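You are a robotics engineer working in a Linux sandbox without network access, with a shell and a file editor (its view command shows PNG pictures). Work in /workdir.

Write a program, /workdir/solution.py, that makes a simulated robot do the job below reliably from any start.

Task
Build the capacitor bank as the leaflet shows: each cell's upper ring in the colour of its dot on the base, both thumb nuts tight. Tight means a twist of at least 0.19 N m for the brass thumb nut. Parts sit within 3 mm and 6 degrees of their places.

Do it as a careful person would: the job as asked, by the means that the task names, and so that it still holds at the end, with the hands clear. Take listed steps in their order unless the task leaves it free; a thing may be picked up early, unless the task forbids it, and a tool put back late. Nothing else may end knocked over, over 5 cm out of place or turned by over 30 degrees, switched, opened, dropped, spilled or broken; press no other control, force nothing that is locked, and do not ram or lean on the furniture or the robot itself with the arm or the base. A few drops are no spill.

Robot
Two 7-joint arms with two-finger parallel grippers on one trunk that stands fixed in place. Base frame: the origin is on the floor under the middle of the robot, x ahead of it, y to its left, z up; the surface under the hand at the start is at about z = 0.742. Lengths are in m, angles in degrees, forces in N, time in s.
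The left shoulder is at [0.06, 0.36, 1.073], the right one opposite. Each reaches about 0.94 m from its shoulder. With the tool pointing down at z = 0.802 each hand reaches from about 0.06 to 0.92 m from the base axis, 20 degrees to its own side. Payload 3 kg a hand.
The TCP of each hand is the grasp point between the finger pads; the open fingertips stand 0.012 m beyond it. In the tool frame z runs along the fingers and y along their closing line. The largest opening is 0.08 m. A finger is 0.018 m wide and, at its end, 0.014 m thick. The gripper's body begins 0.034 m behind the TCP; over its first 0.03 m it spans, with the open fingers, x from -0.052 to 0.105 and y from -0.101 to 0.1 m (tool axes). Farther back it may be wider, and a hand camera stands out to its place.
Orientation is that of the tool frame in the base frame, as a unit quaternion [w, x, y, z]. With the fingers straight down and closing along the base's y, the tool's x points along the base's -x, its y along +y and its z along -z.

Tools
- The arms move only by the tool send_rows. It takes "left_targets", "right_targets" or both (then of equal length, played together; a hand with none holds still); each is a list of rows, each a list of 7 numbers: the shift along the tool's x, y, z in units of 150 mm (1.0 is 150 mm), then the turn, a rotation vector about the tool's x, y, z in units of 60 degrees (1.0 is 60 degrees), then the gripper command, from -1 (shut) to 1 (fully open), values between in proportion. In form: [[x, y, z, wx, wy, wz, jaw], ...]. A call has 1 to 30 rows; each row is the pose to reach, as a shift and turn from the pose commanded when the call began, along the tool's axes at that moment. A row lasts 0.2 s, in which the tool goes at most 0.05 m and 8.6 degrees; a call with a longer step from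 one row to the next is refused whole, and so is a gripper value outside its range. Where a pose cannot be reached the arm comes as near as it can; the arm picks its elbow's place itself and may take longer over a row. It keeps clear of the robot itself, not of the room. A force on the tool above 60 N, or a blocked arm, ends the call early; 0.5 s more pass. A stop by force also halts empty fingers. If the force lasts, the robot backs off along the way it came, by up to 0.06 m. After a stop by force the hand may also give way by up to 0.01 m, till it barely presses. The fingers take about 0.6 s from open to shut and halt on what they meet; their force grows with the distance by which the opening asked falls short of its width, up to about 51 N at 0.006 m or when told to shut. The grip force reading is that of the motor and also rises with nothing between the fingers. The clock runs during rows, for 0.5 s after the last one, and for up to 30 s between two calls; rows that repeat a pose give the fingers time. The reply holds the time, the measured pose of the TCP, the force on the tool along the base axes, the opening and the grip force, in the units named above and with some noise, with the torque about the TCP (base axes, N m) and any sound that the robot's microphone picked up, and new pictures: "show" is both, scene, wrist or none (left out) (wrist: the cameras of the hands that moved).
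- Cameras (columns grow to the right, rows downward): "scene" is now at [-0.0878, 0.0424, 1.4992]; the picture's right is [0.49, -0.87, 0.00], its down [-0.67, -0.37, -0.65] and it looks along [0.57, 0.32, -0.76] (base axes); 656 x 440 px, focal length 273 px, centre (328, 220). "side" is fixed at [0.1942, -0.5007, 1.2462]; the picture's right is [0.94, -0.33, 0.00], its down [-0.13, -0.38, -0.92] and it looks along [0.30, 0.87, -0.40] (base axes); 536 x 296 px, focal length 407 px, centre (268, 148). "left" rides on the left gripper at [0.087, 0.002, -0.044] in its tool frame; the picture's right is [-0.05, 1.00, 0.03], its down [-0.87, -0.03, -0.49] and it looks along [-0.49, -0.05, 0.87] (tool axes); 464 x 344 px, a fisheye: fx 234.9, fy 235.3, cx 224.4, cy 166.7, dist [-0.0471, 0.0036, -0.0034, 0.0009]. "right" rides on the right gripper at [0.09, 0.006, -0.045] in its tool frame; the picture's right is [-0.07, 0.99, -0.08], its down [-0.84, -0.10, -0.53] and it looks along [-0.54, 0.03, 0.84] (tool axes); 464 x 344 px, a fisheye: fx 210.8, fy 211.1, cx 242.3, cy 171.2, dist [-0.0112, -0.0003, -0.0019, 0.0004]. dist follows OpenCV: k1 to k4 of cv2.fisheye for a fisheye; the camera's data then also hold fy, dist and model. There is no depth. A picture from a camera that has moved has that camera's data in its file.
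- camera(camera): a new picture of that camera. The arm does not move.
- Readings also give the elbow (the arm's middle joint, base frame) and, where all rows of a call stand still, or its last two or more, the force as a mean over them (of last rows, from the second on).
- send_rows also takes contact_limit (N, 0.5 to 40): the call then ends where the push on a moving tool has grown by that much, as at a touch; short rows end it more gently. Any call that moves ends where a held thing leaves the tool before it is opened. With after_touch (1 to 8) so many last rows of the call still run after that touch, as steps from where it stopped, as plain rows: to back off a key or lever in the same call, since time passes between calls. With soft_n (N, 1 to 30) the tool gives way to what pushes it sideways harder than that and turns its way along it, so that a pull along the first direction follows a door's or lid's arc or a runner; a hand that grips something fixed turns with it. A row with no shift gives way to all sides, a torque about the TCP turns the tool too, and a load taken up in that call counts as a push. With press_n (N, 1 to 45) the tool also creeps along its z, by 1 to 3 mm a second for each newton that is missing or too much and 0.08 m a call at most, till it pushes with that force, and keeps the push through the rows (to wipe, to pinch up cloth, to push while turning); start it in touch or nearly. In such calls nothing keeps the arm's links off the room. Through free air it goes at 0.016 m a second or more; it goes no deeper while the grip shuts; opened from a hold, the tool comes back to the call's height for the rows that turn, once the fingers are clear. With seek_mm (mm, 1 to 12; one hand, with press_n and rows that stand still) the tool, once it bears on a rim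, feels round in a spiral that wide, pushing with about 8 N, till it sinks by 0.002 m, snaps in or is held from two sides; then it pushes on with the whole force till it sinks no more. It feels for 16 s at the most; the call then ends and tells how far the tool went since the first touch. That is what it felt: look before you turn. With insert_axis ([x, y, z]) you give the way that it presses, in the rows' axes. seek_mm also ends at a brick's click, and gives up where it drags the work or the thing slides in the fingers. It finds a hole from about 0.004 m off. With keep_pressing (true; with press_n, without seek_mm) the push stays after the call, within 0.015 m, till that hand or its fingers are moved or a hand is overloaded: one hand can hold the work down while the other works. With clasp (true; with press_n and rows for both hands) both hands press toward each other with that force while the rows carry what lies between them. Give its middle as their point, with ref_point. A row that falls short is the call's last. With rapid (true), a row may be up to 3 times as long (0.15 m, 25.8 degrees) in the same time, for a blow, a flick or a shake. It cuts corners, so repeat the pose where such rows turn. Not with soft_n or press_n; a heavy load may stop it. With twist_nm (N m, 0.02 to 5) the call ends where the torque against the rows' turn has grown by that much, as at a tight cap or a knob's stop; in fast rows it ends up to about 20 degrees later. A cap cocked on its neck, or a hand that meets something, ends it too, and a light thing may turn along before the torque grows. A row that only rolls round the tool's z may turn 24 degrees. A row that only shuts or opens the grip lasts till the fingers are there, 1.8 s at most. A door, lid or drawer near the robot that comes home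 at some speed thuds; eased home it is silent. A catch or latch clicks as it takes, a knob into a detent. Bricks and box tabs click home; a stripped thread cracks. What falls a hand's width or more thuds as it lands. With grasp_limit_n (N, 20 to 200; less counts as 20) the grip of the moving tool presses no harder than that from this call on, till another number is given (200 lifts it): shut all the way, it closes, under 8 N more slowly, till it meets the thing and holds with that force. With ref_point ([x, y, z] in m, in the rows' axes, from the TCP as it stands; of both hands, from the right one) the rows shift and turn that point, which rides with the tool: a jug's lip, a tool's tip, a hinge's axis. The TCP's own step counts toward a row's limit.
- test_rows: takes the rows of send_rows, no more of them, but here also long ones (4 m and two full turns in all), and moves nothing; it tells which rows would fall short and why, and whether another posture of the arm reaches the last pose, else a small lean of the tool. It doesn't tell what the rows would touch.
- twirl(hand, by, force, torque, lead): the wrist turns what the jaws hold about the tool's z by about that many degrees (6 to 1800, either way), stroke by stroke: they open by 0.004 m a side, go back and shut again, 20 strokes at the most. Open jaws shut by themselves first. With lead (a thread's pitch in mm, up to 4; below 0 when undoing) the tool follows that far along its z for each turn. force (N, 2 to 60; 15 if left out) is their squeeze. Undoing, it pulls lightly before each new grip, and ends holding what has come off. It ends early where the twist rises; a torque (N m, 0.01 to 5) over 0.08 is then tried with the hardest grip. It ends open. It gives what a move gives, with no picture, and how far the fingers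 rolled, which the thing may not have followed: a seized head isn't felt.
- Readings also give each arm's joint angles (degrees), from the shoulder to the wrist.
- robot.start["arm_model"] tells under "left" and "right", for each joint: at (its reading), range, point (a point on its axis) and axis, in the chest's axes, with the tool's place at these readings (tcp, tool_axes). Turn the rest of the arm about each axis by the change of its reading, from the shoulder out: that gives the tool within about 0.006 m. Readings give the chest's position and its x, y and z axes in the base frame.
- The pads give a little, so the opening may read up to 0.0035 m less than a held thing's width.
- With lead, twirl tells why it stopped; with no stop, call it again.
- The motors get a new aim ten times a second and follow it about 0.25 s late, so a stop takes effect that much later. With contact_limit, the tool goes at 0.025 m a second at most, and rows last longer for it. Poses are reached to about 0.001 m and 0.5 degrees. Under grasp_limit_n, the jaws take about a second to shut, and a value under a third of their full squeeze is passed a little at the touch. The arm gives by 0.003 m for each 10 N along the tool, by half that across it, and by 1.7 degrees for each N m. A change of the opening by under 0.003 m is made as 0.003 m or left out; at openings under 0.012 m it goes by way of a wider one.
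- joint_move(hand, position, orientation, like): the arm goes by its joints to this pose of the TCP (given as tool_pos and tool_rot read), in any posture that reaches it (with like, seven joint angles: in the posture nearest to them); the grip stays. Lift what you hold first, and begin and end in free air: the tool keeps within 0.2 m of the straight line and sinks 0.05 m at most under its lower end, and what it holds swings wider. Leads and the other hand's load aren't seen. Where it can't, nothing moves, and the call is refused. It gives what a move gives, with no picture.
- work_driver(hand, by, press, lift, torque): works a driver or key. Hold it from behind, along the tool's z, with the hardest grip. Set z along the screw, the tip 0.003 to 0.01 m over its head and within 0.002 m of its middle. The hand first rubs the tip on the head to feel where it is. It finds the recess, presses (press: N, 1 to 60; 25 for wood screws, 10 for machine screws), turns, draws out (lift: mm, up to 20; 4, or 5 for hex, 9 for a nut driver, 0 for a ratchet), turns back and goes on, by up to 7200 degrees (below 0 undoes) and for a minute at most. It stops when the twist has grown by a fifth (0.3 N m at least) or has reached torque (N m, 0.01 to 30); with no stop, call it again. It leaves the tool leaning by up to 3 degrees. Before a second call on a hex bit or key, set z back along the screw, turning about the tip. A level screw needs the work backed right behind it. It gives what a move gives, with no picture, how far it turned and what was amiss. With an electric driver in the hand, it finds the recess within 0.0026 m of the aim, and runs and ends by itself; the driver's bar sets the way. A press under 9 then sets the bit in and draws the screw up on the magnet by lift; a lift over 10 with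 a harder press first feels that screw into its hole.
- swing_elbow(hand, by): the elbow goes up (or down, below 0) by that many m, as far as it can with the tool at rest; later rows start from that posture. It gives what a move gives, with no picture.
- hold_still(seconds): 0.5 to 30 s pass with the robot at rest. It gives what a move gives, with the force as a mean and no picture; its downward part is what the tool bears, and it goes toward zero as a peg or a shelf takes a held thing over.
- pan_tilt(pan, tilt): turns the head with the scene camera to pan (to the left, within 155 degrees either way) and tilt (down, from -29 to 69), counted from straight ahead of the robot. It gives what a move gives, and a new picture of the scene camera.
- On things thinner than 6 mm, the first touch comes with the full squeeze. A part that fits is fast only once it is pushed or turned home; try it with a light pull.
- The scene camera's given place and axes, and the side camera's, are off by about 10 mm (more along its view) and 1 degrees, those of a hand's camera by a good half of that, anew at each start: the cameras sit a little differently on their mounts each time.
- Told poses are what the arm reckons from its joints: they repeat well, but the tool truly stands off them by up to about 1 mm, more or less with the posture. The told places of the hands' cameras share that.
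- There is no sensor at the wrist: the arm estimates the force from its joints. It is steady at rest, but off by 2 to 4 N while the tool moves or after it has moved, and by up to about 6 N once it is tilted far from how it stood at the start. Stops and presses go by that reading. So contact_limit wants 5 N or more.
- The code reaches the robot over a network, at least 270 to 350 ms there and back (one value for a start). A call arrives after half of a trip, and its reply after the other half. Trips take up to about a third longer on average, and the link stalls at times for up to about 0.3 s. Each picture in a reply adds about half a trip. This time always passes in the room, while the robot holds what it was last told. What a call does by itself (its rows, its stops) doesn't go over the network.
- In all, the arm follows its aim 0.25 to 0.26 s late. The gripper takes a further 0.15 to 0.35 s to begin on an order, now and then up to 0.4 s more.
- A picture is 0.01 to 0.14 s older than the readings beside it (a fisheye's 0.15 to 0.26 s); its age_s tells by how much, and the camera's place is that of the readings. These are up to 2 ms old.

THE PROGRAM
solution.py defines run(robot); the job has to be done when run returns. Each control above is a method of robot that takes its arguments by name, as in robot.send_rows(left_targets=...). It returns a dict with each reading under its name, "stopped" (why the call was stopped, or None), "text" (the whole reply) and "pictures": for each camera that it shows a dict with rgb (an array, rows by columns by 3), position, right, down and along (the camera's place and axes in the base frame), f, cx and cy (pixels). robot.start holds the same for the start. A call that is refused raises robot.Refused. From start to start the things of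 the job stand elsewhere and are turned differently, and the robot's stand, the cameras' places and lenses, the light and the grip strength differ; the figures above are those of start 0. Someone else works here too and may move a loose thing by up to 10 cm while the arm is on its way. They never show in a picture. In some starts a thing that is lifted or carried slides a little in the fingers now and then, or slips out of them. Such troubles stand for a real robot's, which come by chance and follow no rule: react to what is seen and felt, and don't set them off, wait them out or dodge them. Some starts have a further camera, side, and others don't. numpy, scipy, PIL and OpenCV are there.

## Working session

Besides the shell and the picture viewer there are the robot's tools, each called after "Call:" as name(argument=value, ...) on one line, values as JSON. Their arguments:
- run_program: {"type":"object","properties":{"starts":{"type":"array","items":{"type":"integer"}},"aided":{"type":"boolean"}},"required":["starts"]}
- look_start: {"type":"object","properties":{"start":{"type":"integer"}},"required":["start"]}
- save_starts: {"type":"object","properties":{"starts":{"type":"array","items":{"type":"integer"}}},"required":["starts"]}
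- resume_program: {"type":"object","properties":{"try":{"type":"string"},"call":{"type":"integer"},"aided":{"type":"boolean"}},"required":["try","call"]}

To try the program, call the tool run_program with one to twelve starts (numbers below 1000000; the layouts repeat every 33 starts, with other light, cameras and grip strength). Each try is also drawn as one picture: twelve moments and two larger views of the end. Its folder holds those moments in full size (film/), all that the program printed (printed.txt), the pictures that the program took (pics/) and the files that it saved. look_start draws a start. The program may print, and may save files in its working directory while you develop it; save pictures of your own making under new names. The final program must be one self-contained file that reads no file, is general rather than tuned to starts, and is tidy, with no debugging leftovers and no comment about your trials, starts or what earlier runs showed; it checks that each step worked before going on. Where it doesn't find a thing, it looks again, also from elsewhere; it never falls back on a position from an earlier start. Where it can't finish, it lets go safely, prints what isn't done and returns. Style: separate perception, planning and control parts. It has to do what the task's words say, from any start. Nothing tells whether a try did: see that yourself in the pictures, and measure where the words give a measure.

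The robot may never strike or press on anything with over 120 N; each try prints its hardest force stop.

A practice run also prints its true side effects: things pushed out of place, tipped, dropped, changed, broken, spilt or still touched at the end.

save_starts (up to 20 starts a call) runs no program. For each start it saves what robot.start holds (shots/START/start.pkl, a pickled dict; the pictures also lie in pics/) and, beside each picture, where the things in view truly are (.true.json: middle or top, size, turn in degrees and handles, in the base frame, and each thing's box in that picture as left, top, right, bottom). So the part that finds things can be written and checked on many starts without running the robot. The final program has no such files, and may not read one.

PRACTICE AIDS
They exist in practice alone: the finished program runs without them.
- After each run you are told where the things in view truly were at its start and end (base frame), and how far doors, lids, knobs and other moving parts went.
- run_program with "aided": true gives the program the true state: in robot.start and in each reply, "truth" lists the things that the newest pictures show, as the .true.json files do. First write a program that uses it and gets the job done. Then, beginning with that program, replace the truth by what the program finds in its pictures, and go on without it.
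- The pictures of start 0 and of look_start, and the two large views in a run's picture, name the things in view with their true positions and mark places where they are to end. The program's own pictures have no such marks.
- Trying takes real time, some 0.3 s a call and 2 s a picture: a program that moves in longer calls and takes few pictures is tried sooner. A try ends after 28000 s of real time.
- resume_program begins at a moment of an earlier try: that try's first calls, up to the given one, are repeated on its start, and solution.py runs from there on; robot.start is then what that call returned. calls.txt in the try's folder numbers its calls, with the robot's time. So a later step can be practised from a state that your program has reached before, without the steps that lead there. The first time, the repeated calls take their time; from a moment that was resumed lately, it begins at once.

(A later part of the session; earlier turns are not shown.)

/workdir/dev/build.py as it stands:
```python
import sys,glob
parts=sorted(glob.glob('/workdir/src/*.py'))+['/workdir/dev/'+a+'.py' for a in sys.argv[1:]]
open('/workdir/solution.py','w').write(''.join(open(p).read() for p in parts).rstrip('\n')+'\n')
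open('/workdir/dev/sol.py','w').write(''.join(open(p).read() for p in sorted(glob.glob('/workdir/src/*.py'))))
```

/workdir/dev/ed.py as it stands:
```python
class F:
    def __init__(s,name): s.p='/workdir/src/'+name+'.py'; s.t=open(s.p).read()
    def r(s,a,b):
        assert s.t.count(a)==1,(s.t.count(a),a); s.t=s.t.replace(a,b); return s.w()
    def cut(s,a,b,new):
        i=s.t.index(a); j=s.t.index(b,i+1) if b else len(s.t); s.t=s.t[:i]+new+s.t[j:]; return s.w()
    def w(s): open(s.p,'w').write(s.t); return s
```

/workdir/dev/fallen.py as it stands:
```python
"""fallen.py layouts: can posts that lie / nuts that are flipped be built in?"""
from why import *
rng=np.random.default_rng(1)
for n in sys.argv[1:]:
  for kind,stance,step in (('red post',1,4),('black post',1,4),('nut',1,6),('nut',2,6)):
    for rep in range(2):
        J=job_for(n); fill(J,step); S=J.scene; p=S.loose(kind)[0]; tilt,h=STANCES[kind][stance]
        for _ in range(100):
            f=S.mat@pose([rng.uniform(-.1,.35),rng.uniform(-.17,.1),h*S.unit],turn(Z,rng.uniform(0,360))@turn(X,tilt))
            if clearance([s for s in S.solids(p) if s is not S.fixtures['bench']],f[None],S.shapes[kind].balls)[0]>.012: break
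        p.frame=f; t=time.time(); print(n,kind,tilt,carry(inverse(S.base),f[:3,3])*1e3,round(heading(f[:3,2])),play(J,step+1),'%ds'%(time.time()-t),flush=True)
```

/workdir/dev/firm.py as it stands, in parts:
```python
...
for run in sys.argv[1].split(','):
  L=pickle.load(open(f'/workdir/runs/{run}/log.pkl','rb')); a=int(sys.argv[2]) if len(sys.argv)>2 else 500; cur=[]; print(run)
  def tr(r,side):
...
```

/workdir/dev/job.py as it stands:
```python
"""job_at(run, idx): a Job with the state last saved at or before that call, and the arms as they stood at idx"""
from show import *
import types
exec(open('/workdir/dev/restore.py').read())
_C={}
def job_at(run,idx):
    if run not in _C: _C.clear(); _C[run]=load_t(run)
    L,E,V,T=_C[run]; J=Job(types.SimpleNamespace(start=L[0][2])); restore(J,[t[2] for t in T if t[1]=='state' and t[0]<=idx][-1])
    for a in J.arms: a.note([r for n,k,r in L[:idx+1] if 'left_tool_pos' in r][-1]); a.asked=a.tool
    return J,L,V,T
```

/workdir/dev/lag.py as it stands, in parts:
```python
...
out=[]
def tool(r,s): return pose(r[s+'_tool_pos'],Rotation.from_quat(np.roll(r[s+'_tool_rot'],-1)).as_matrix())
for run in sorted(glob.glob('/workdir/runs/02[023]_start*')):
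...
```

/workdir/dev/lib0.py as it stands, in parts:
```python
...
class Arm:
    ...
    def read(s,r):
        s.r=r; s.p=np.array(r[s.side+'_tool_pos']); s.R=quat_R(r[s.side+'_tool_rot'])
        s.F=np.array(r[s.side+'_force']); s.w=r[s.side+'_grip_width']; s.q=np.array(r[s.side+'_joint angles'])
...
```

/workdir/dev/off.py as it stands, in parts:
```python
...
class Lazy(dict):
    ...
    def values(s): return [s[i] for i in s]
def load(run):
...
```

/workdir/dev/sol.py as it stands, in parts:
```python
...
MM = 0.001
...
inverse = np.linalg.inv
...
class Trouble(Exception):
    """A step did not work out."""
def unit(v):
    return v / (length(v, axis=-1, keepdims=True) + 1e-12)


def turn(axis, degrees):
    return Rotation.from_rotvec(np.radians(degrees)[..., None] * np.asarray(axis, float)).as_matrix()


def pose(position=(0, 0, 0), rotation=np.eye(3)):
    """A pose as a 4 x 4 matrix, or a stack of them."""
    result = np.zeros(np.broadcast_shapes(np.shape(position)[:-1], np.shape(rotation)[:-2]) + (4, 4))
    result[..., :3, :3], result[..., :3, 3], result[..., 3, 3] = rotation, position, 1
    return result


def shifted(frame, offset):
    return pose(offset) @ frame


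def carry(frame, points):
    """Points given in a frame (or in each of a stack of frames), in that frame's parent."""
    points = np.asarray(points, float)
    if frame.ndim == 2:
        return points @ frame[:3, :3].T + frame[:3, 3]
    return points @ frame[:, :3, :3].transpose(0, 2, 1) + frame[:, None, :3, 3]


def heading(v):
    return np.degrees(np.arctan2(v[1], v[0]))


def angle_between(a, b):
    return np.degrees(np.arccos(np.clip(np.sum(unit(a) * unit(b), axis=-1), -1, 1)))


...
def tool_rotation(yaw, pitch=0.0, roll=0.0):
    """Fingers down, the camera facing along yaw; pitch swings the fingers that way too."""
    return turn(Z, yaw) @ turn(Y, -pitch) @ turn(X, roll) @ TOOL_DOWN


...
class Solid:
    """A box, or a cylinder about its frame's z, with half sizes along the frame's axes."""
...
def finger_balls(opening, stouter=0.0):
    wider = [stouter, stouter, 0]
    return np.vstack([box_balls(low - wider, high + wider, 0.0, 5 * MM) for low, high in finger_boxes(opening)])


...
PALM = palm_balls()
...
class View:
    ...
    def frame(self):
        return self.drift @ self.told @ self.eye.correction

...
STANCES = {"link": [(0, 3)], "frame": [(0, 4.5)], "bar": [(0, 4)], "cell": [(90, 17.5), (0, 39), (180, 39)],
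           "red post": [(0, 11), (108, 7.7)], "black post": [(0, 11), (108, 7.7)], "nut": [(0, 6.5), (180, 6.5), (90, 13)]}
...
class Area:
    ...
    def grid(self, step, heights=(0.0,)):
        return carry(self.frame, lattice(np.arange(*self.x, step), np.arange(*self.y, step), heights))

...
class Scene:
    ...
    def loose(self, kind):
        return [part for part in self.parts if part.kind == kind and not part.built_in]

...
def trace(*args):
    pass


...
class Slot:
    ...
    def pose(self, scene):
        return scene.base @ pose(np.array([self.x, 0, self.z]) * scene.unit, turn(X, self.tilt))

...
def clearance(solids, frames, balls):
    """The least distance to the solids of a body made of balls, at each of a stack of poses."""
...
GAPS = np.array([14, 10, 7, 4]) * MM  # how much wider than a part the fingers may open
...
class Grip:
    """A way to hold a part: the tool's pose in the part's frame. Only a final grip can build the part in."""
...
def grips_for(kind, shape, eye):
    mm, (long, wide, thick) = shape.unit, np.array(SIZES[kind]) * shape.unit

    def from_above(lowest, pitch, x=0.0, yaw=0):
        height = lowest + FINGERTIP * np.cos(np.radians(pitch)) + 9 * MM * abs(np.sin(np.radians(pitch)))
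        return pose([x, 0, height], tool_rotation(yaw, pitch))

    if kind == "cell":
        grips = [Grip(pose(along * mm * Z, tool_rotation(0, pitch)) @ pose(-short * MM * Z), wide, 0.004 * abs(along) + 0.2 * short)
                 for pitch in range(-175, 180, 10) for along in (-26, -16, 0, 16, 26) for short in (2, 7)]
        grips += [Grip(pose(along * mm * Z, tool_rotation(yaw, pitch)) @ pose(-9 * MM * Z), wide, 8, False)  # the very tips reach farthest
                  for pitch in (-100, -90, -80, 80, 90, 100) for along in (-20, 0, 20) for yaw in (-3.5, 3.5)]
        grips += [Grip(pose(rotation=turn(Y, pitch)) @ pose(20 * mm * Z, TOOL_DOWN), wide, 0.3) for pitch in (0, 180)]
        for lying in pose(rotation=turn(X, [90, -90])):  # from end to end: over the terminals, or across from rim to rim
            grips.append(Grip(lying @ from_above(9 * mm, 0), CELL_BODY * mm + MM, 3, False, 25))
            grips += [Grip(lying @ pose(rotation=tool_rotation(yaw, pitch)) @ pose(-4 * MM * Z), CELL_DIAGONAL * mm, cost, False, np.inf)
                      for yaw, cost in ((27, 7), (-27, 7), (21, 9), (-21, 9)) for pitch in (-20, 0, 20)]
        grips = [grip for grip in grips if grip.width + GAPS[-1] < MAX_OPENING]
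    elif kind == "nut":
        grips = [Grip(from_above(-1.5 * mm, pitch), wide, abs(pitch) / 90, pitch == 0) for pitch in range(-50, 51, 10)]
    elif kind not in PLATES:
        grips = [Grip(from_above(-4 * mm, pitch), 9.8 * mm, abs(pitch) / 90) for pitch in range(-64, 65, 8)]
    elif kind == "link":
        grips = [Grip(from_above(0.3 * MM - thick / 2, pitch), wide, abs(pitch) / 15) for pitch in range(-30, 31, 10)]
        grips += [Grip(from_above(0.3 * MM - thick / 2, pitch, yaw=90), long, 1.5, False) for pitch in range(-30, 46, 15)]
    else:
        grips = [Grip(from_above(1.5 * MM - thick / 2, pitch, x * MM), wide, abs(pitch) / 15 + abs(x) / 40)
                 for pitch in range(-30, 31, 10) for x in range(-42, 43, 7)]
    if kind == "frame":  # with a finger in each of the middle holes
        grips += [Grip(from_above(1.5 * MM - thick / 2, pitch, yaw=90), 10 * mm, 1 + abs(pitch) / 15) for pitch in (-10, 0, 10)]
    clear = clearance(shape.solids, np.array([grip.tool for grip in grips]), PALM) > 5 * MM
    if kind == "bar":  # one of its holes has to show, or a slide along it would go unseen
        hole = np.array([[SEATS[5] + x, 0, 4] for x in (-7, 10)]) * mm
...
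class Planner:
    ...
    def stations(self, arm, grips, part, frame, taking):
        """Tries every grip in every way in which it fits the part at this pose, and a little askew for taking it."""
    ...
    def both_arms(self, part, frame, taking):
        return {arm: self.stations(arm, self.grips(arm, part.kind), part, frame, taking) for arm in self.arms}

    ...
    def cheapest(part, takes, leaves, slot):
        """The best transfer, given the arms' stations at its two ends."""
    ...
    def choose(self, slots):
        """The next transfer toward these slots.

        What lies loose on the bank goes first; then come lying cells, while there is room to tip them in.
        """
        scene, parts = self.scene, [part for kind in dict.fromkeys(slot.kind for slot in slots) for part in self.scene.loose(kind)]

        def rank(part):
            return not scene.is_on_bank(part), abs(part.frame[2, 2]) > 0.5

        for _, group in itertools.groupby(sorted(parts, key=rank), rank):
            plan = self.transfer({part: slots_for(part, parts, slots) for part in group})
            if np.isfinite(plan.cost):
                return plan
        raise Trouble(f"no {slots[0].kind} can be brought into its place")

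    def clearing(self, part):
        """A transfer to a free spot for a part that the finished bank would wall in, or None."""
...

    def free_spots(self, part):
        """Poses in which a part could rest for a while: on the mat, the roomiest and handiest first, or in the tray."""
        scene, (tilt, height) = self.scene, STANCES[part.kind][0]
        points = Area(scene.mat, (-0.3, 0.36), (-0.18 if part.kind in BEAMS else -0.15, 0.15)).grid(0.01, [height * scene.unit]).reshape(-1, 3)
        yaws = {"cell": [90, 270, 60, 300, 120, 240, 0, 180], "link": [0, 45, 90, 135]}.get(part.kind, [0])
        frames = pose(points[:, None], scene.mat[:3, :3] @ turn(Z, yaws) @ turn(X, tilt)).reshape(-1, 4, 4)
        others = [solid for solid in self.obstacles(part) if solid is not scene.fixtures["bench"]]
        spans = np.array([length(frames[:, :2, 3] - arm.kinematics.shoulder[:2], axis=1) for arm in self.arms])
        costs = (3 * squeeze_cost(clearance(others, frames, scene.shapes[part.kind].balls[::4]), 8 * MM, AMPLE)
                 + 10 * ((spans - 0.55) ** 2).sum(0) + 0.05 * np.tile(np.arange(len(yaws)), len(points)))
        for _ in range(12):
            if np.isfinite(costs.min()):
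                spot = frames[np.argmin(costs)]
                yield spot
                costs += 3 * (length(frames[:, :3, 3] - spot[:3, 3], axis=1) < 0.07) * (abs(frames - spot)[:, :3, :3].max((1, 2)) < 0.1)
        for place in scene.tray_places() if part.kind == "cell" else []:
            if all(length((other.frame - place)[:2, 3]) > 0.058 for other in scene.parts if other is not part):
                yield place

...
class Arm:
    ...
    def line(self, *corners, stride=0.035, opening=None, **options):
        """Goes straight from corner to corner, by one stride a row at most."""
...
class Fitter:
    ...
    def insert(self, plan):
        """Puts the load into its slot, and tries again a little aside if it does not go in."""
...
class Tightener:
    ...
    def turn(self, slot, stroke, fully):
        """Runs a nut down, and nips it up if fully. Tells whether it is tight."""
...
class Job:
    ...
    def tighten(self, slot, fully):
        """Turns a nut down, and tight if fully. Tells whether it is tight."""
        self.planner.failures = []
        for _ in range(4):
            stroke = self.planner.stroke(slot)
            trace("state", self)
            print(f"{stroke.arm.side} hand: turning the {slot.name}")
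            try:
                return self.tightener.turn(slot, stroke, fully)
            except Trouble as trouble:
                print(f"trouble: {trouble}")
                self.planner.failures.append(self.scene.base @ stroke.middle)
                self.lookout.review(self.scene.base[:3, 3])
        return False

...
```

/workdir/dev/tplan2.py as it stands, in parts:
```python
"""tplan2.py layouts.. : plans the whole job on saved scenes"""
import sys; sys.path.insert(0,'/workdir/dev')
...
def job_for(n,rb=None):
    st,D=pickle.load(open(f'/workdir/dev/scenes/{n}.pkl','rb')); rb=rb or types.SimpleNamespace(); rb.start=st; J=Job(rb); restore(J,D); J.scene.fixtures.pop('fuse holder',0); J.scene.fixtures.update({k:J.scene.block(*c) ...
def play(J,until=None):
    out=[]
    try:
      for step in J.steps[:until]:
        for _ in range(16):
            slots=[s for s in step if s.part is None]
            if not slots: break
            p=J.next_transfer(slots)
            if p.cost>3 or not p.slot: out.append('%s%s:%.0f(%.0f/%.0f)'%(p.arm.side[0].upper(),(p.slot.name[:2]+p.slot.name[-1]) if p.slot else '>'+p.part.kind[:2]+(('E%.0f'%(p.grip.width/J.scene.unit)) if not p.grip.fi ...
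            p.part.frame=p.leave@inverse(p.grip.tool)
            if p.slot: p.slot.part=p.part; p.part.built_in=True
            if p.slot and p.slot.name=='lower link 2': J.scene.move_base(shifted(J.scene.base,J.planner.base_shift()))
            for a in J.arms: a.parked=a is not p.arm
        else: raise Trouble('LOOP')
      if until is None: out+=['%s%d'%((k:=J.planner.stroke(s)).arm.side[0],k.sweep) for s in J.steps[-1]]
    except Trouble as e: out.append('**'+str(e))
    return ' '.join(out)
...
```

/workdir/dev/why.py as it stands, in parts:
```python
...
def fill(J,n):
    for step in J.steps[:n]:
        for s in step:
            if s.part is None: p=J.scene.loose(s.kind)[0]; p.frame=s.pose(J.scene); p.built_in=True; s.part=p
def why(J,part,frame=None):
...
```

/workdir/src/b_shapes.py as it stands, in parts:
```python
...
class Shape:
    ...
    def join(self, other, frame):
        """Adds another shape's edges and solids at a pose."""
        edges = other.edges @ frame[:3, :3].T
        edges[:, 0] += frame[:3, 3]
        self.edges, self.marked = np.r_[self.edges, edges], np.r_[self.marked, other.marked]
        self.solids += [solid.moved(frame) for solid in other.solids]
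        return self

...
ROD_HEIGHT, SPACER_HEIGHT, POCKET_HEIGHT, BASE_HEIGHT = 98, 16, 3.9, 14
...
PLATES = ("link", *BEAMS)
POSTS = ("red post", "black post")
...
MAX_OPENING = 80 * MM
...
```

```bash
cd /workdir/dev; export OMP_NUM_THREADS=1 OPENBLAS_NUM_THREADS=1; cat > lag2.py <<'E'
import sys,glob,pickle,re; sys.path.insert(0,'/workdir/dev')
from sol import *
np.set_printoptions(suppress=True,precision=2,linewidth=200)
O=[o for o in pickle.load(open('/workdir/dev/lag.pkl','rb')) if 'lower link' in o['what']]
im=np.full((500,1000,3),255,np.uint8); R=[]
for o in O:
    run=glob.glob('/workdir/runs/*'+o['run'])[-1]; T=pickle.load(open(run+'/trace.pkl','rb'))
    b=[t for t in T if t[1]=='base' and t[0]==o['i']][-1][4]; h=[t for t in T if t[1]=='held' and t[0]==o['i']][-1]
    l=inverse(b)@h[4]; yaw=np.degrees(np.arctan(l[1,0]/l[0,0])); c=o['miss'][1]>=2
    R.append([c,l[0,3]*1e3,l[1,3]*1e3,yaw,h[7]])
    col=(0,0,255) if c else (0,160,0)
    cv2.circle(im,(int(250+l[0,3]*1e5),int(250-l[1,3]*1e5)),4,col,-1 if o['side']=='left' else 1)
    cv2.circle(im,(int(750+yaw*200),int(250-l[1,3]*1e5)),4,col,-1 if o['side']=='left' else 1)
for x in (150,250,350,650,750,850): cv2.line(im,(x,0),(x,500),(200,200,200))
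for y in (150,250,350): cv2.line(im,(0,y),(1000,y),(200,200,200))
cv2.imwrite('/workdir/v/m.png',im); R=np.array(R)
for c in (0,1): print(c,R[R[:,0]==c].mean(0),R[R[:,0]==c].std(0))
for lo,hi in ((.9,.96),(.96,1.02),(1.02,1.1)): m=(R[:,4]>lo)&(R[:,4]<hi); print(lo,m.sum(),R[m,0].mean())
E
python3 lag2.py
```

```text
0 [ 0.   -4.39  0.16  0.02  1.01] [ 0.   66.04  0.29  0.18  0.05]
1 [ 1.    6.27  0.52 -0.02  1.  ] [ 0.   73.38  0.34  0.14  0.05]
0.9 26 0.38461538461538464
0.96 40 0.425
1.02 44 0.25
```

View /workdir/v/m.png

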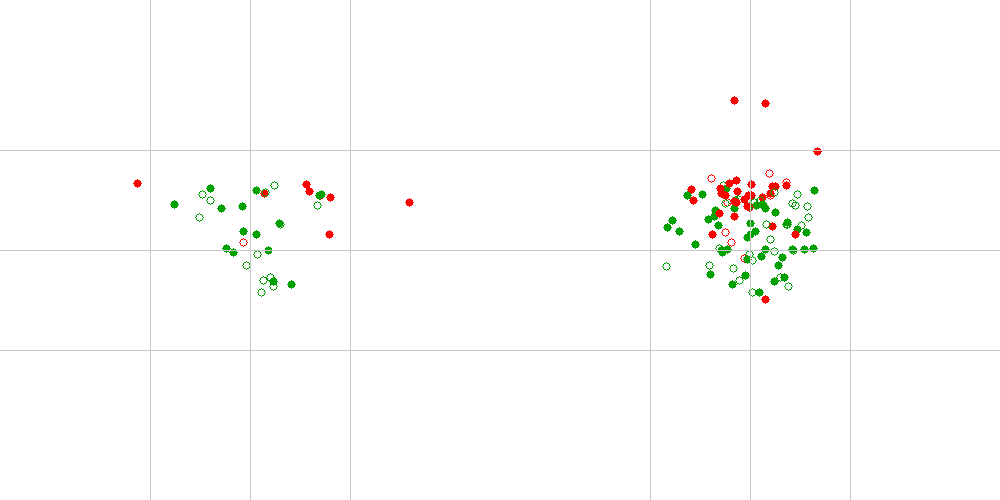

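```bash
cd /workdir/dev; export OMP_NUM_THREADS=1 OPENBLAS_NUM_THREADS=1; cat > lag3.py <<'E'
import sys,glob,pickle,re; sys.path.insert(0,'/workdir/dev')
from sol import *
np.set_printoptions(suppress=True,precision=2,linewidth=200)
O=[o for o in pickle.load(open('/workdir/dev/lag.pkl','rb')) if 'nut' in o['what']]
R=[]
for o in O:
    run=glob.glob('/workdir/runs/*'+o['run'])[-1]; T=pickle.load(open(run+'/trace.pkl','rb'))
    b=[t for t in T if t[1]=='base' and t[0]==o['i']][-1][4]; h=[t for t in T if t[1]=='held' and t[0]==o['i']][-1]; p=[t for t in T if t[1]=='plan' and t[0]<o['i']][-1]
    l=inverse(b)@h[4]; c=o['miss'][1]>=2.5; s=np.sign(l[0,3]); d=np.array([l[0,3]*1e3-s*142*h[7],l[1,3]*1e3,0]); sight=(inverse(b)@p[4])[:3,0]
    R.append([c,s,d[0],d[1],d@sight,d@np.cross(Z,sight),heading(sight),h[7]])
R=np.array(R)
for s in (-1,1):
  for c in (0,1): m=(R[:,0]==c)&(R[:,1]==s); print(s,c,m.sum(),R[m,2:].mean(0),R[m,2:].std(0))
print(R[R[:,0]==1][:,1:])
E
python3 lag3.py
```

```text
-1 0 29 [ -0.1    0.15  -0.16  -0.09 -88.35   1.01] [0.19 0.38 0.38 0.19 9.15 0.05]
-1 1 4 [  0.21   0.15  -0.15   0.21 -90.     0.99] [0.19 0.58 0.58 0.19 0.11 0.04]
1 0 31 [  0.     0.17  -0.11  -0.03 -83.51   1.01] [ 0.34  0.49  0.54  0.28 19.82  0.05]
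1 1 6 [ -0.31  -0.22   0.22  -0.31 -90.03   1.02] [0.18 0.31 0.31 0.18 0.14 0.05]
[[  1.    -0.11  -0.79   0.79  -0.12 -89.75   1.05]
 [  1.    -0.52   0.06  -0.06  -0.52 -90.05   1.01]
 [ -1.     0.15   0.79  -0.79   0.15 -89.88   1.02]
 [ -1.     0.21   0.46  -0.46   0.21 -90.16   0.97]
 [  1.    -0.46  -0.21   0.21  -0.46 -90.04   1.06]
 [  1.    -0.23  -0.29   0.29  -0.23 -90.08   1.  ]
 [  1.    -0.47   0.17  -0.16  -0.47 -90.05   0.93]
 [ -1.    -0.01   0.13  -0.13  -0.01 -89.95   0.93]
 [  1.    -0.05  -0.27   0.27  -0.05 -90.2    1.08]
 [ -1.     0.51  -0.77   0.77   0.51 -90.03   1.03]]
```

```bash
cd /workdir; export OMP_NUM_THREADS=1 OPENBLAS_NUM_THREADS=1
cat > /tmp/e.py <<'E'
import sys; sys.path.insert(0,'/workdir/dev')
from ed import F
f=F('f_aleaflet')
f.r('''    part: Part = None
''','''    short: float = 0  # how far short of its place to aim: a sinking arm runs outward a little
    part: Part = None
''')
f.r("shift, skew = np.zeros(3), 0.0","shift, skew = -self.short * MM * Y, 0.0")
f.r('x, 3, (POCKET_HEIGHT,)) for','x, 3, (POCKET_HEIGHT,), short=0.45) for')
F('b_shapes').r("RODS = (-142, 142)","RODS = (-142.2, 142.2)")
F('e_find').r("middle = links.mean(0) - (3 * self.unit + 0.01) * Z","middle = links.mean(0) - (3 * self.unit + 0.0125) * Z").r("middle - 7 * MM * Z","middle - 5 * MM * Z")
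E
python3 /tmp/e.py; python3 dev/build.py rec; cd dev
cat > /tmp/t.py <<'E'
import sys; sys.path.insert(0,'/workdir/dev')
from why import *
for n in sys.argv[1:]:
  J=job_for(n); fill(J,2); P=J.planner; S=J.scene; mm=S.unit
  for p in S.loose('cell'):
    if abs(p.frame[2,2])>.5: continue
    t=time.time(); st=P.both_arms(p,p.frame,True); t=time.time()-t
    best={}
    for a,s in st.items():
        for g,c in zip(s.grips,s.costs): k=round(g.width/mm); best[k]=min(best.get(k,np.inf),round(c+g.cost,1))
    if min(best.values())<8: continue
    print(n,round(S.scale,3),p.frame[:3,3]*1e3,carry(inverse(S.mat),p.frame[:3,3])*1e3,round(heading((inverse(S.mat)@p.frame)[:3,2])),best,'%.1fs'%t)
    yaws=(-34,-27,-21,21,27,34); pit=range(-60,61,10)
    gs=[Grip(lying@pose(rotation=tool_rotation(y,q))@pose(-s*MM*Z),72*mm,0,False,np.inf) for y in yaws for q in pit for s in (4,7) for lying in pose(rotation=turn(X,[90,-90]))]
    c=np.min([P.stations(a,gs,p,p.frame,True).costs for a in J.arms],0).reshape(len(yaws),len(pit),4).min(-1); print(c)
E
(timeout 500 python3 /tmp/t.py 7 6 > /tmp/a.txt & timeout 500 python3 /tmp/t.py 27 19 8 > /tmp/b.txt; wait); cat /tmp/a.txt /tmp/b.txt
```

```text
7 0.936 [923.7 155.  762.6] [-359.    79.2   16.4] -172 {35: inf, 65: inf, 72: inf} 0.3s
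[[inf inf inf inf inf inf inf inf inf inf inf inf inf]
 [inf inf inf inf inf inf inf inf inf inf inf inf inf]
 [inf inf inf inf inf inf inf inf inf inf inf inf inf]
 [inf inf inf inf inf inf inf inf inf inf inf inf inf]
 [inf inf inf inf inf inf inf inf inf inf inf inf inf]
 [inf inf inf inf inf inf inf inf inf inf inf inf inf]]
6 0.992 [590.7 792.2 762.9] [-391.    32.8   17.4] 95 {35: inf, 65: np.float64(29.9), 72: np.float64(13.0)} 1.9s
[[inf inf inf inf inf inf inf inf inf inf inf inf inf]
 [inf inf inf inf inf inf inf inf inf inf inf inf inf]
 [inf inf inf inf inf inf inf inf inf inf inf inf inf]
 [inf inf inf 3.3 inf 2.7 2.8 3.6 inf inf inf inf inf]
 [inf inf inf inf inf inf inf inf inf inf inf inf inf]
 [inf inf inf inf inf inf inf inf inf inf inf inf inf]]
27 1.042 [883.7 351.2 765.9] [-320.2  199.1   18.2] -66 {35: np.float64(19.7), 65: np.float64(32.7), 72: np.float64(12.3)} 0.8s
[[inf inf inf inf inf inf inf 2.5 inf inf inf inf inf]
 [inf inf inf inf inf inf inf inf inf inf inf inf inf]
 [inf inf inf inf inf inf inf inf inf inf inf inf inf]
 [inf inf inf inf inf inf inf inf 3.3 5.3 inf inf inf]
 [inf inf inf inf inf inf inf inf 7.3 inf inf inf inf]
 [inf inf inf inf inf inf inf inf inf inf inf inf inf]]
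27 1.042 [666.  450.7 765.9] [-391.8  -29.4   18.2] -72 {35: inf, 65: np.float64(31.5), 72: np.float64(9.9)} 2.1s
[[inf inf inf inf inf inf 0.7 1.4 2.5 inf inf inf inf]
 [inf inf inf inf inf inf 2.8 1.7 2.5 3.3 3.2 inf inf]
 [inf inf inf inf inf inf inf inf 3.4 2.6 2.4 3.1 inf]
 [inf inf inf inf inf inf inf inf inf inf inf inf inf]
 [inf inf inf inf inf inf inf inf inf inf inf inf inf]
 [inf inf inf inf inf inf inf inf inf inf inf inf inf]]
19 1.065 [404.9 547.5 749.8] [-372.7   -3.8   18.6] 89 {35: inf, 65: np.float64(30.3)} 2.6s
[[inf inf inf inf inf 1.7 3.3 inf inf inf inf inf inf]
 [inf inf inf 1.7 0.2 0.3 0.7 1.5 3.9 2.7 inf inf inf]
 [inf inf inf inf 3.7 1.5 1.6 1.9 3.8 7.9 4.5 inf inf]
 [inf inf inf inf inf inf inf inf inf inf inf inf inf]
 [inf inf inf inf inf inf inf inf inf inf inf inf inf]
 [inf inf inf inf inf inf inf inf inf inf inf inf inf]]
```

```bash
cd /workdir; export OMP_NUM_THREADS=1 OPENBLAS_NUM_THREADS=1
cat > /tmp/e.py <<'E'
import sys; sys.path.insert(0,'/workdir/dev')
from ed import F
F('b_shapes').r("= 64, 72, 43","= 64, 71.5, 43")
F('g_plan').r("grip.width + GAPS[-1] < MAX_OPENING","grip.width + 3 * MM < MAX_OPENING")
E
python3 /tmp/e.py; python3 dev/build.py rec; cd dev
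cat > /tmp/t.py <<'E'
import sys; sys.path.insert(0,'/workdir/dev')
from why import *
J=job_for(7); fill(J,2); P=J.planner; S=J.scene; mm=S.unit
p=max(S.loose('cell'),key=lambda p:p.frame[0,3]); S.parts=[q for q in S.parts if q is p or q.kind!='cell']
print(heading(S.mat[:3,0]), carry(inverse(S.mat),[a.kinematics.shoulder for a in J.arms])*1e3, carry(inverse(S.mat),S.fixtures['tray'].frame[:3,3])*1e3, heading((inverse(S.mat)@S.fixtures['tray'].frame)[:3,0]))
why(J,p)
yaws=(-40,-34,-27,-21,21,27,34,40); pit=range(-60,61,10)
gs=[Grip(lying@pose(rotation=tool_rotation(y,q))@pose(-s*MM*Z),72*mm,0,False,np.inf) for y in yaws for q in pit for s in (4,8) for lying in pose(rotation=turn(X,[90,-90]))]
c=np.min([P.stations(a,gs,p,p.frame,True).costs for a in J.arms],0).reshape(len(yaws),len(pit),4).min(-1); print(c)
E
python3 /tmp/t.py; cd ..; grep -v '~' runs/020_start40/out.txt | grep -A14 '\[283\] t=' | cut -c1-140; python3 dev/show.py 020_start40 raw k=1.3 c=2 286 288
```

```text
-120.70226420908556 [[ -94.3 -768.2  326.7]
 [ 524.8 -400.5  326.7]] [-223.5    6.7   10. ] 84.3223083074644
left 2904 reach 416 (14.8) fing 0 (-2.7) 
left 26 reach 8 (22.7) fing 8 (20.3) palm 0 (-11.0) 
left 312 reach 66 (7.5) fing 0 (-0.2) 
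right 2904 reach 0 (-83.2) 
right 26 reach 0 (-127.9) 
right 312 reach 0 (-119.4) 
[[inf inf inf inf inf inf inf inf inf inf inf inf inf]
 [inf inf inf inf inf inf inf inf inf inf inf inf inf]
 [inf inf inf inf inf inf inf inf inf inf inf inf inf]
 [inf inf inf inf inf inf inf inf inf inf inf inf inf]
 [3.5 inf inf inf inf inf inf inf inf inf inf inf inf]
 [5.3 1.9 2.2 3.4 inf inf inf inf inf inf inf inf inf]
 [inf inf 1.6 1.2 inf inf inf inf inf inf inf inf inf]
 [inf inf 5.7 1.5 inf inf inf inf inf inf inf inf inf]]
   [283] t=649 cost 23.1 at [924.4  155.31 763.77] tilt 40/0 grip [ 0.   20.43  0.  ]
   [290] grip 28.5 60.9 14.0
trouble: the fingers did not close on the cell
left hand: cell to a free spot
   [304] t=722 cost 24.2 at [935.31 176.53 763.77] tilt 36/36 grip [  5.73   0.   -28.37]
   [312] grip 36.8 32.8 14.0
   [314] t=776 cost 2.1 at [938.74 143.09 898.28] tilt 36/26 grip [  7.25  -6.36 -28.12]
left hand: cell to cell 1
   [319] t=793 cost 4.3 at [621.46 -24.76 763.77] tilt 46/45 grip [-4.95  0.   29.3 ]
   [326] grip 31.1 32.8 14.0
   [336] sink [-0.1 -0.3 -0.2] False miss [0.4 0.1 0.2]
   [344] cell 1 [1. 0. 0.] [-0.9  0.4  0. ]
left hand: cell to cell 4
   [344] t=851 cost 0.6 at [812.14 102.95 787.48] tilt 5/5 grip [  0.17   0.   -16.98]
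   [351] grip 32.2 32.8 14.0
```

View /workdir/v/m.png

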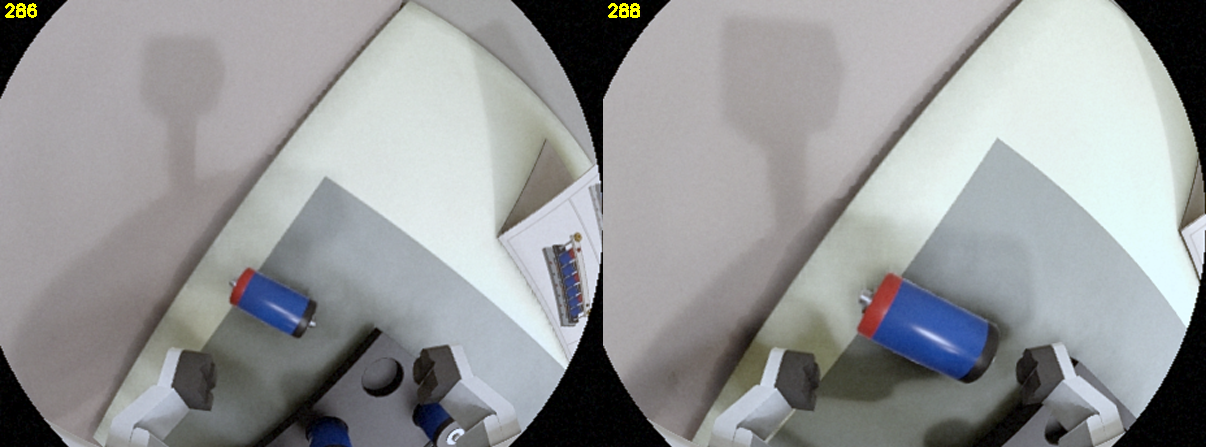

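```bash
cd /workdir; export OMP_NUM_THREADS=1 OPENBLAS_NUM_THREADS=1
cat > /tmp/e.py <<'E'
import sys; sys.path.insert(0,'/workdir/dev')
from ed import F
f=F('g_plan')
f.r("(-21, 9)) for pitch in (-20, 0, 20)]","(-21, 9)) for pitch in range(-40, 41, 20)]")
f.r('''        grips = [Grip(from_above(-1.5 * mm, pitch), wide, abs(pitch) / 90, pitch == 0) for pitch in range(-50, 51, 10)]
    elif kind not in PLATES:
        grips = [Grip(from_above(-4 * mm, pitch), 9.8 * mm, abs(pitch) / 90) for pitch in range(-64, 65, 8)]
''','''        grips = [Grip(from_above(-1.5 * mm, pitch), wide, abs(pitch) / 90, pitch == 0) for pitch in range(-50, 51, 10)]
        grips += [Grip(pinch(2 * mm * Z, pitch, 5), wide, 2, False) for pitch in (-70, -60, -50, -40, 30, 40, 50)]
    elif kind in POSTS:
        grips = [Grip(from_above(-4 * mm, pitch), 9.8 * mm, abs(pitch) / 90) for pitch in range(-64, 65, 8)]
        grips += [Grip(pinch(-8 * mm * Z, pitch, 6), wide, 4, False) for pitch in (-88, -78, -68, 68, 78, 88)]  # by the foot
''')
f.r('''    if kind == "cell":
        grips = [Grip(pose(along * mm * Z, tool_rotation(0, pitch)) @ pose(-short * MM * Z), wide,''','''    def pinch(point, pitch, short, yaw=0.0):
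        return pose(point, tool_rotation(yaw, pitch)) @ pose(-short * MM * Z)

    if kind == "cell":
        grips = [Grip(pinch(along * mm * Z, pitch, short), wide,''')
f.r("Grip(pose(along * mm * Z, tool_rotation(yaw, pitch)) @ pose(-9 * MM * Z), wide","Grip(pinch(along * mm * Z, pitch, 9, yaw), wide")
f.r("lying @ pose(rotation=tool_rotation(yaw, pitch)) @ pose(-4 * MM * Z)","lying @ pinch(0 * Z, pitch, 4, yaw)")
f.r('''        raise Trouble(f"no {slots[0].kind} can be brought into its place")
''','''        for plan in (self.righting(part) for part in parts if part.kind in (*POSTS, "nut") and part.frame[2, 2] < 0.5):
            if plan:
                return plan
        raise Trouble(f"no {slots[0].kind} can be brought into its place")

    def righting(self, part):
        """A transfer that tips a fallen post or nut so far that it drops upright (a flipped nut: onto its rim), or None."""
        takes, tilt = self.both_arms(part, part.frame, True), max(angle_between(part.frame[:3, 2], Z) - 76, 0)
        ways = [self.cheapest(part, takes, self.both_arms(part, shifted(spot, 7 * MM * Z), False), None)
                for spot in self.free_spots(part, tilt)]
        return min((replace(way, tries=1) for way in ways if np.isfinite(way.cost)), default=None)
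''')
f.r('''    def free_spots(self, part):''','''    def free_spots(self, part, tilt=None):''')
f.r('''        scene, (tilt, height) = self.scene, STANCES[part.kind][0]
''','''        scene, stance = self.scene, turn(X, STANCES[part.kind][0][0] if tilt is None else tilt)
        height = -(scene.shapes[part.kind].edges[:, 0] @ stance[2]).min()
''')
f.r("grid(0.01, [height * scene.unit])","grid(0.01, [height])")
f.r('''        yaws = {"cell": [90, 270, 60, 300, 120, 240, 0, 180], "link": [0, 45, 90, 135]}.get(part.kind, [0])
''','''        yaws = [90, 270, 60, 300, 120, 240, 0, 180] if stance[2, 2] < 0.99 else [0, 45, 90, 135] if part.kind == "link" else [0]
''')
f.r("turn(Z, yaws) @ turn(X, tilt))","turn(Z, yaws) @ stance)")
E
python3 /tmp/e.py; python3 dev/build.py rec; cd dev
python3 - <<'E'
s=open('tplan2.py').read()
s=s.replace("            if p.slot: p.slot.part","""            if p.tries:
                a=angle_between(p.part.frame[:3,2],Z); t,h=min(STANCES[p.part.kind],key=lambda s:abs(s[0]-a)); f=p.part.frame
                p.part.frame=pose([*f[:2,3],J.scene.bench+h*J.scene.unit],turn(unit(np.cross(Z,f[:3,2])),t-a)@f[:3,:3])
            if p.slot: p.slot.part""",1)
open('tplan2.py','w').write(s)
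E
(timeout 550 python3 fallen.py 1 > /tmp/a.txt 2>&1 & timeout 550 python3 fallen.py 5 > /tmp/b.txt 2>&1; wait); cat /tmp/a.txt /tmp/b.txt
```

```text
1 red post 108 [112.1  68.3  -6. ] -143 **no red post can be brought into its place 13s
1 red post 108 [ 311.8 -100.4   -6. ] -42 **no red post can be brought into its place 12s
1 black post 108 [  89.9 -152.5   -6. ] -49 **no black post can be brought into its place 42s
1 black post 108 [315.6  11.1  -6. ] 0 **no black post can be brought into its place 44s
1 nut 180 [  10.3 -146.8   -7.1] 155 **no nut can be brought into its place 5s
1 nut 180 [ 118.1 -156.9   -7.1] 30 **no nut can be brought into its place 5s
1 nut 90 [ 152.  -117.4   -0.9] 108 R>nuE26:6(40/47) 44s
1 nut 90 [ -27.8 -168.9   -0.9] 113 R>nuE26:6(40/47) 45s
5 red post 108 [  43.  -178.4   -6.2] -44 **no red post can be brought into its place 44s
5 red post 108 [ -58.2 -118.4   -6.2] 81 **no red post can be brought into its place 12s
5 black post 108 [-10.4 -68.   -6.2] 164 **no black post can be brought into its place 47s
5 black post 108 [302.7 -77.   -6.2] 6 **no black post can be brought into its place 44s
5 nut 180 [ -32.5 -152.8   -7.3] 160 **no nut can be brought into its place 5s
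5 nut 180 [  69.3 -189.8   -7.3] 35 **no nut can be brought into its place 5s
5 nut 90 [ 112. -160.   -1.] 113 R>nuE26:6(50/26) 43s
5 nut 90 [ 91.4 -85.4  -1. ] 82 **no nut can be brought into its place 16s
```

```bash
cd /workdir/dev; export OMP_NUM_THREADS=1 OPENBLAS_NUM_THREADS=1; cat > /tmp/t.py <<'E'
import sys; sys.path.insert(0,'/workdir/dev')
from sol import *
B=[Solid(pose(-.025*Z),(1,1,.025))]
leans=np.arange(-66,67,2.)
for h in (4.5,6,10,12.5,16,20,25,30,40):
    row=[]
    for s,x in ((5,0),(8,0),(8,-5),(8,5),(5,-5),(5,5)):
        t=pose(h*MM*Z,tool_rotation(0*leans,leans))@pose(np.array([x,0,-s])*MM)
        ok=(clearance(B,shifted(t,1.5*MM*Z),finger_balls(.03))>.2*MM)&(clearance(B,t,PALM)>1.5*MM)
        row.append('%4d..%-3d'%(leans[ok].min(),leans[ok].max()) if ok.any() else '    -    ')
    print('%4.1f'%h,*row)
E
python3 /tmp/t.py
```

```text
 4.5     -      -12..12    -6..26   -48..6       -         -    
 6.0    0..0    -22..22   -14..28   -50..14     0..4     -4..0  
10.0  -44..28   -50..28   -34..30   -54..28   -18..28   -52..18 
12.5  -50..28   -52..30   -48..32   -56..28   -34..30   -54..28 
16.0  -54..30   -54..32   -52..34   -58..30   -50..32   -56..30 
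20.0  -56..32   -58..34   -54..36   -62..32   -54..34   -60..32 
25.0  -62..36   -62..38   -58..40   -66..36   -58..38   -66..34 
30.0  -66..38   -66..40   -62..42   -66..38   -62..40   -66..38 
40.0  -66..46   -66..46   -66..48   -66..44   -66..48   -66..42 
```

```bash
cd /workdir; export OMP_NUM_THREADS=1 OPENBLAS_NUM_THREADS=1
cat > /tmp/e.py <<'E'
import sys; sys.path.insert(0,'/workdir/dev')
from ed import F
f=F('g_plan')
f.r("Grip(pinch(2 * mm * Z, pitch, 5), wide, 2, False) for pitch in (-70, -60, -50, -40, 30, 40, 50)]","Grip(pinch(-1.5 * mm * Z, pitch, 7), wide, 4, False) for pitch in (-158, -154, -68, -64, 42)]  # when fallen")
f.r("Grip(pinch(-8 * mm * Z, pitch, 6), wide, 4, False) for pitch in (-88, -78, -68, 68, 78, 88)]  # by the foot","Grip(pinch(-8 * mm * Z, pitch, 7), wide, 4, False) for pitch in (-86, -82, 60, 63)]  # when fallen, by the foot")
f.r("shifted(spot, 7 * MM * Z)","shifted(spot, 9 * MM * Z)")
E
python3 /tmp/e.py; python3 dev/build.py rec; cd dev
(timeout 570 python3 fallen.py 1 > /tmp/a.txt 2>&1 & timeout 570 python3 fallen.py 5 > /tmp/b.txt 2>&1; wait); cat /tmp/a.txt /tmp/b.txt
```

```text
1 red post 108 [112.1  68.3  -6. ] -143 **no red post can be brought into its place 13s
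1 red post 108 [ 311.8 -100.4   -6. ] -42 **no red post can be brought into its place 13s
1 black post 108 [  89.9 -152.5   -6. ] -49 R>blE20:9(22/54) 45s
1 black post 108 [315.6  11.1  -6. ] 0 R>blE20:8(26/50) 44s
1 nut 180 [  10.3 -146.8   -7.1] 155 L>nuE26:6(22/54) L>nuE26:7(26/50) 42s
1 nut 180 [ 118.1 -156.9   -7.1] 30 L>nuE26:6(26/50) L>nuE26:7(26/50) 39s
1 nut 90 [ 152.  -117.4   -0.9] 108 L>nuE26:7(26/50) 39s
1 nut 90 [ -27.8 -168.9   -0.9] 113 L>nuE26:7(26/50) 39s
5 red post 108 [  43.  -178.4   -6.2] -44 R>reE20:7(26/50) 47s
5 red post 108 [ -58.2 -118.4   -6.2] 81 **no red post can be brought into its place 12s
5 black post 108 [-10.4 -68.   -6.2] 164 R>blE20:7(26/50) 47s
5 black post 108 [302.7 -77.   -6.2] 6 R>blE20:10(26/50) 47s
5 nut 180 [ -32.5 -152.8   -7.3] 160 L>nuE26:6(22/54) L>nuE26:7(26/50) 38s
5 nut 180 [  69.3 -189.8   -7.3] 35 L>nuE26:6(22/54) L>nuE26:7(26/50) 38s
5 nut 90 [ 112. -160.   -1.] 113 R>nuE26:7(48/28) 37s
5 nut 90 [ 91.4 -85.4  -1. ] 82 **no nut can be brought into its place 12s
```

```bash
cd /workdir; export OMP_NUM_THREADS=1 OPENBLAS_NUM_THREADS=1
cat > /tmp/e.py <<'E'
import sys; sys.path.insert(0,'/workdir/dev')
from ed import F
f=F('g_plan')
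f.r("(-158, -154, -68, -64, 42)","(-158, -154, -90, -68, -64, 42, 90, 180)")
f.r("(-86, -82, 60, 63)","(-108, -86, -82, 60, 63, 86, 108)")
f.cut('    def righting(','    def clearing(','''    def righting(self, part):
        """A transfer that tips a fallen post or nut so far that it drops upright (a flipped nut: onto its rim).

        Where there is no room for that, it only brings the part to a free spot. None if there is no way.
        """
        takes, tilt = self.both_arms(part, part.frame, True), angle_between(part.frame[:3, 2], Z)
        for tipped, fall in ((76, 9 * MM), (0, 2 * MM)):
            ways = [self.cheapest(part, takes, self.both_arms(part, shifted(spot, fall * Z), False), None)
                    for spot in self.free_spots(part, max(tilt - tipped, 0))]
            if ways and np.isfinite(min(ways).cost):
                return replace(min(ways), tries=1)
        return None

''')
E
python3 /tmp/e.py; python3 dev/build.py rec; cat > dev/nipt.py <<'E'
"""nipt.py runs: twist against the true turn of the nut (where the truth lists it)"""
import sys,pickle,re,numpy as np
for run in sys.argv[1:]:
    L=pickle.load(open(f'/workdir/runs/{run}/log.pkl','rb')); seq=[]; side=None
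    def flush():
        if len(seq)>3 and sum(y is not None for _,_,y in seq)>3:
            o=[]; last=None
            for s,t,y in seq:
                d='' if y is None or last is None else '(%d)'%round((last-y+90)%360-90); last=y
                o.append('%d:%.2f%s'%(round(s),t,d))
            print(run,' '.join(o[-44:]).replace('0.','.'))
        seq.clear()
    for l in open(f'/workdir/runs/{run}/out.txt'):
        if 'hand: turning' in l: flush(); side=l.split()[0]
        m=re.match(r' +\[(\d+)\] nip (\S+) (\S+)',l)
        if m:
            i=int(m[1]); p=[r for n,k,r in L[i-1:i+1] if side+'_tool_pos' in r][-1][side+'_tool_pos']
            t=[t for t in L[i][2].get('truth',[]) if 'nut' in t['name'] and np.linalg.norm(np.array(t['centre'])-p)<.03] if L[i][0]=='camera' else []
            seq.append((float(m[2]),float(m[3]),[v for k,v in t[0].items() if 'yaw' in k or 'turn' in k][0] if t else None))
    flush()
E
python3 dev/nipt.py 023_start129 022_start47 022_start48 023_start62
```

```text
023_start129 3:-.21 4:.08(4) 7:-.00(7) 10:-.14(10) 15:.11(15) 20:.10 20:.01 20:.13 19:.09(19) 20:-.15(20) 20:.10 20:.03 20:.06 20:.21 17:.23 9:.18(9) 6:.18(6) 7:.32(7) 6:.24(6) 5:.25(5) 5:.33(4) 5:.17(5) 5:.38(6) 4:.33(3) 4:.34(4) 3:.10(3) 4:.33(5) 5:.29(5) 6:.38(5) 3:.29(3) 3:.40(4) 3:.39(2) 3:.42(3) 3:.26(3) 3:.28(3) 3:.36(4) 4:.26(3) 4:.13(0) 5:.12(0) 8:-.00(0) 12:.33(4)
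022_start47 8:.08(8) 10:.04(10) 15:.08(16) 20:-.10 20:-.04 20:.07 20:.16 20:.02 18:.12 17:.22(16) 14:-.02(15) 16:.07(15) 18:-.07(18) 20:.03 20:.10 20:.16 17:.05 16:.14(16) 15:.13(15) 16:.27(16) 7:.21(7) 6:.26(6) 5:.06(6) 8:.18(7) 9:.21(9) 11:.21(10) 6:.28(7) 6:.26(5) 5:.27(5) 5:.28(5) 5:.27(4) 4:.31(5) 4:.19(4) 5:.32(5) 4:.30(4) 5:.25(4) 4:.24(5) 5:.35(4) 4:.47(4) 3:.28(2) 3:.27(3) 3:.37(1) 4:.27(1) 4:.20(1)
022_start48 3:-.03 4:-.06(4) 7:.12(7) 10:.07(10) 15:-.06(15) 20:.02 20:.00 20:.14 20:.03 20:.09 18:.16 17:.08(17) 15:.14(15) 13:.19(13) 12:.17(11) 8:.06(9) 11:.14(11) 13:.16(13) 14:.20(14) 8:.14(8) 8:.23(8) 7:.27(7) 6:.14(6) 6:.19(6) 6:.19(7) 7:.17(7) 7:.26(7) 6:.20(6) 6:.27(6) 5:.28(5) 5:.30(5) 4:.42(5) 3:.44(3) 3:.25(3) 3:.44(3) 3:.17(2) 4:.16(4) 5:.30(5) 6:.21(6) 6:.16(6) 6:.35(6) 5:.49(5)
023_start62 20:-.01 20:-.13 20:-.07 20:-.15 20:-.02 20:.01 20:.08 20:-.12 20:-.06 20:-.02 20:-.03 20:.04 20:-.03 20:.02 20:.07 20:-.08 20:.08 20:.05 20:-.03 20:-.08 20:.07 20:-.16 20:-.05 20:-.04 20:.08 20:.09 20:.00 20:.07 20:.11 20:.19 13:.20 8:.21(7) 6:.34(6) 5:.26(5) 4:.30(4) 4:.21(4) 5:.29(5) 5:.21(5) 5:.32(5) 4:.24(4) 5:.27(5) 4:.43(4) 3:.56(1) 3:.34(0)
```

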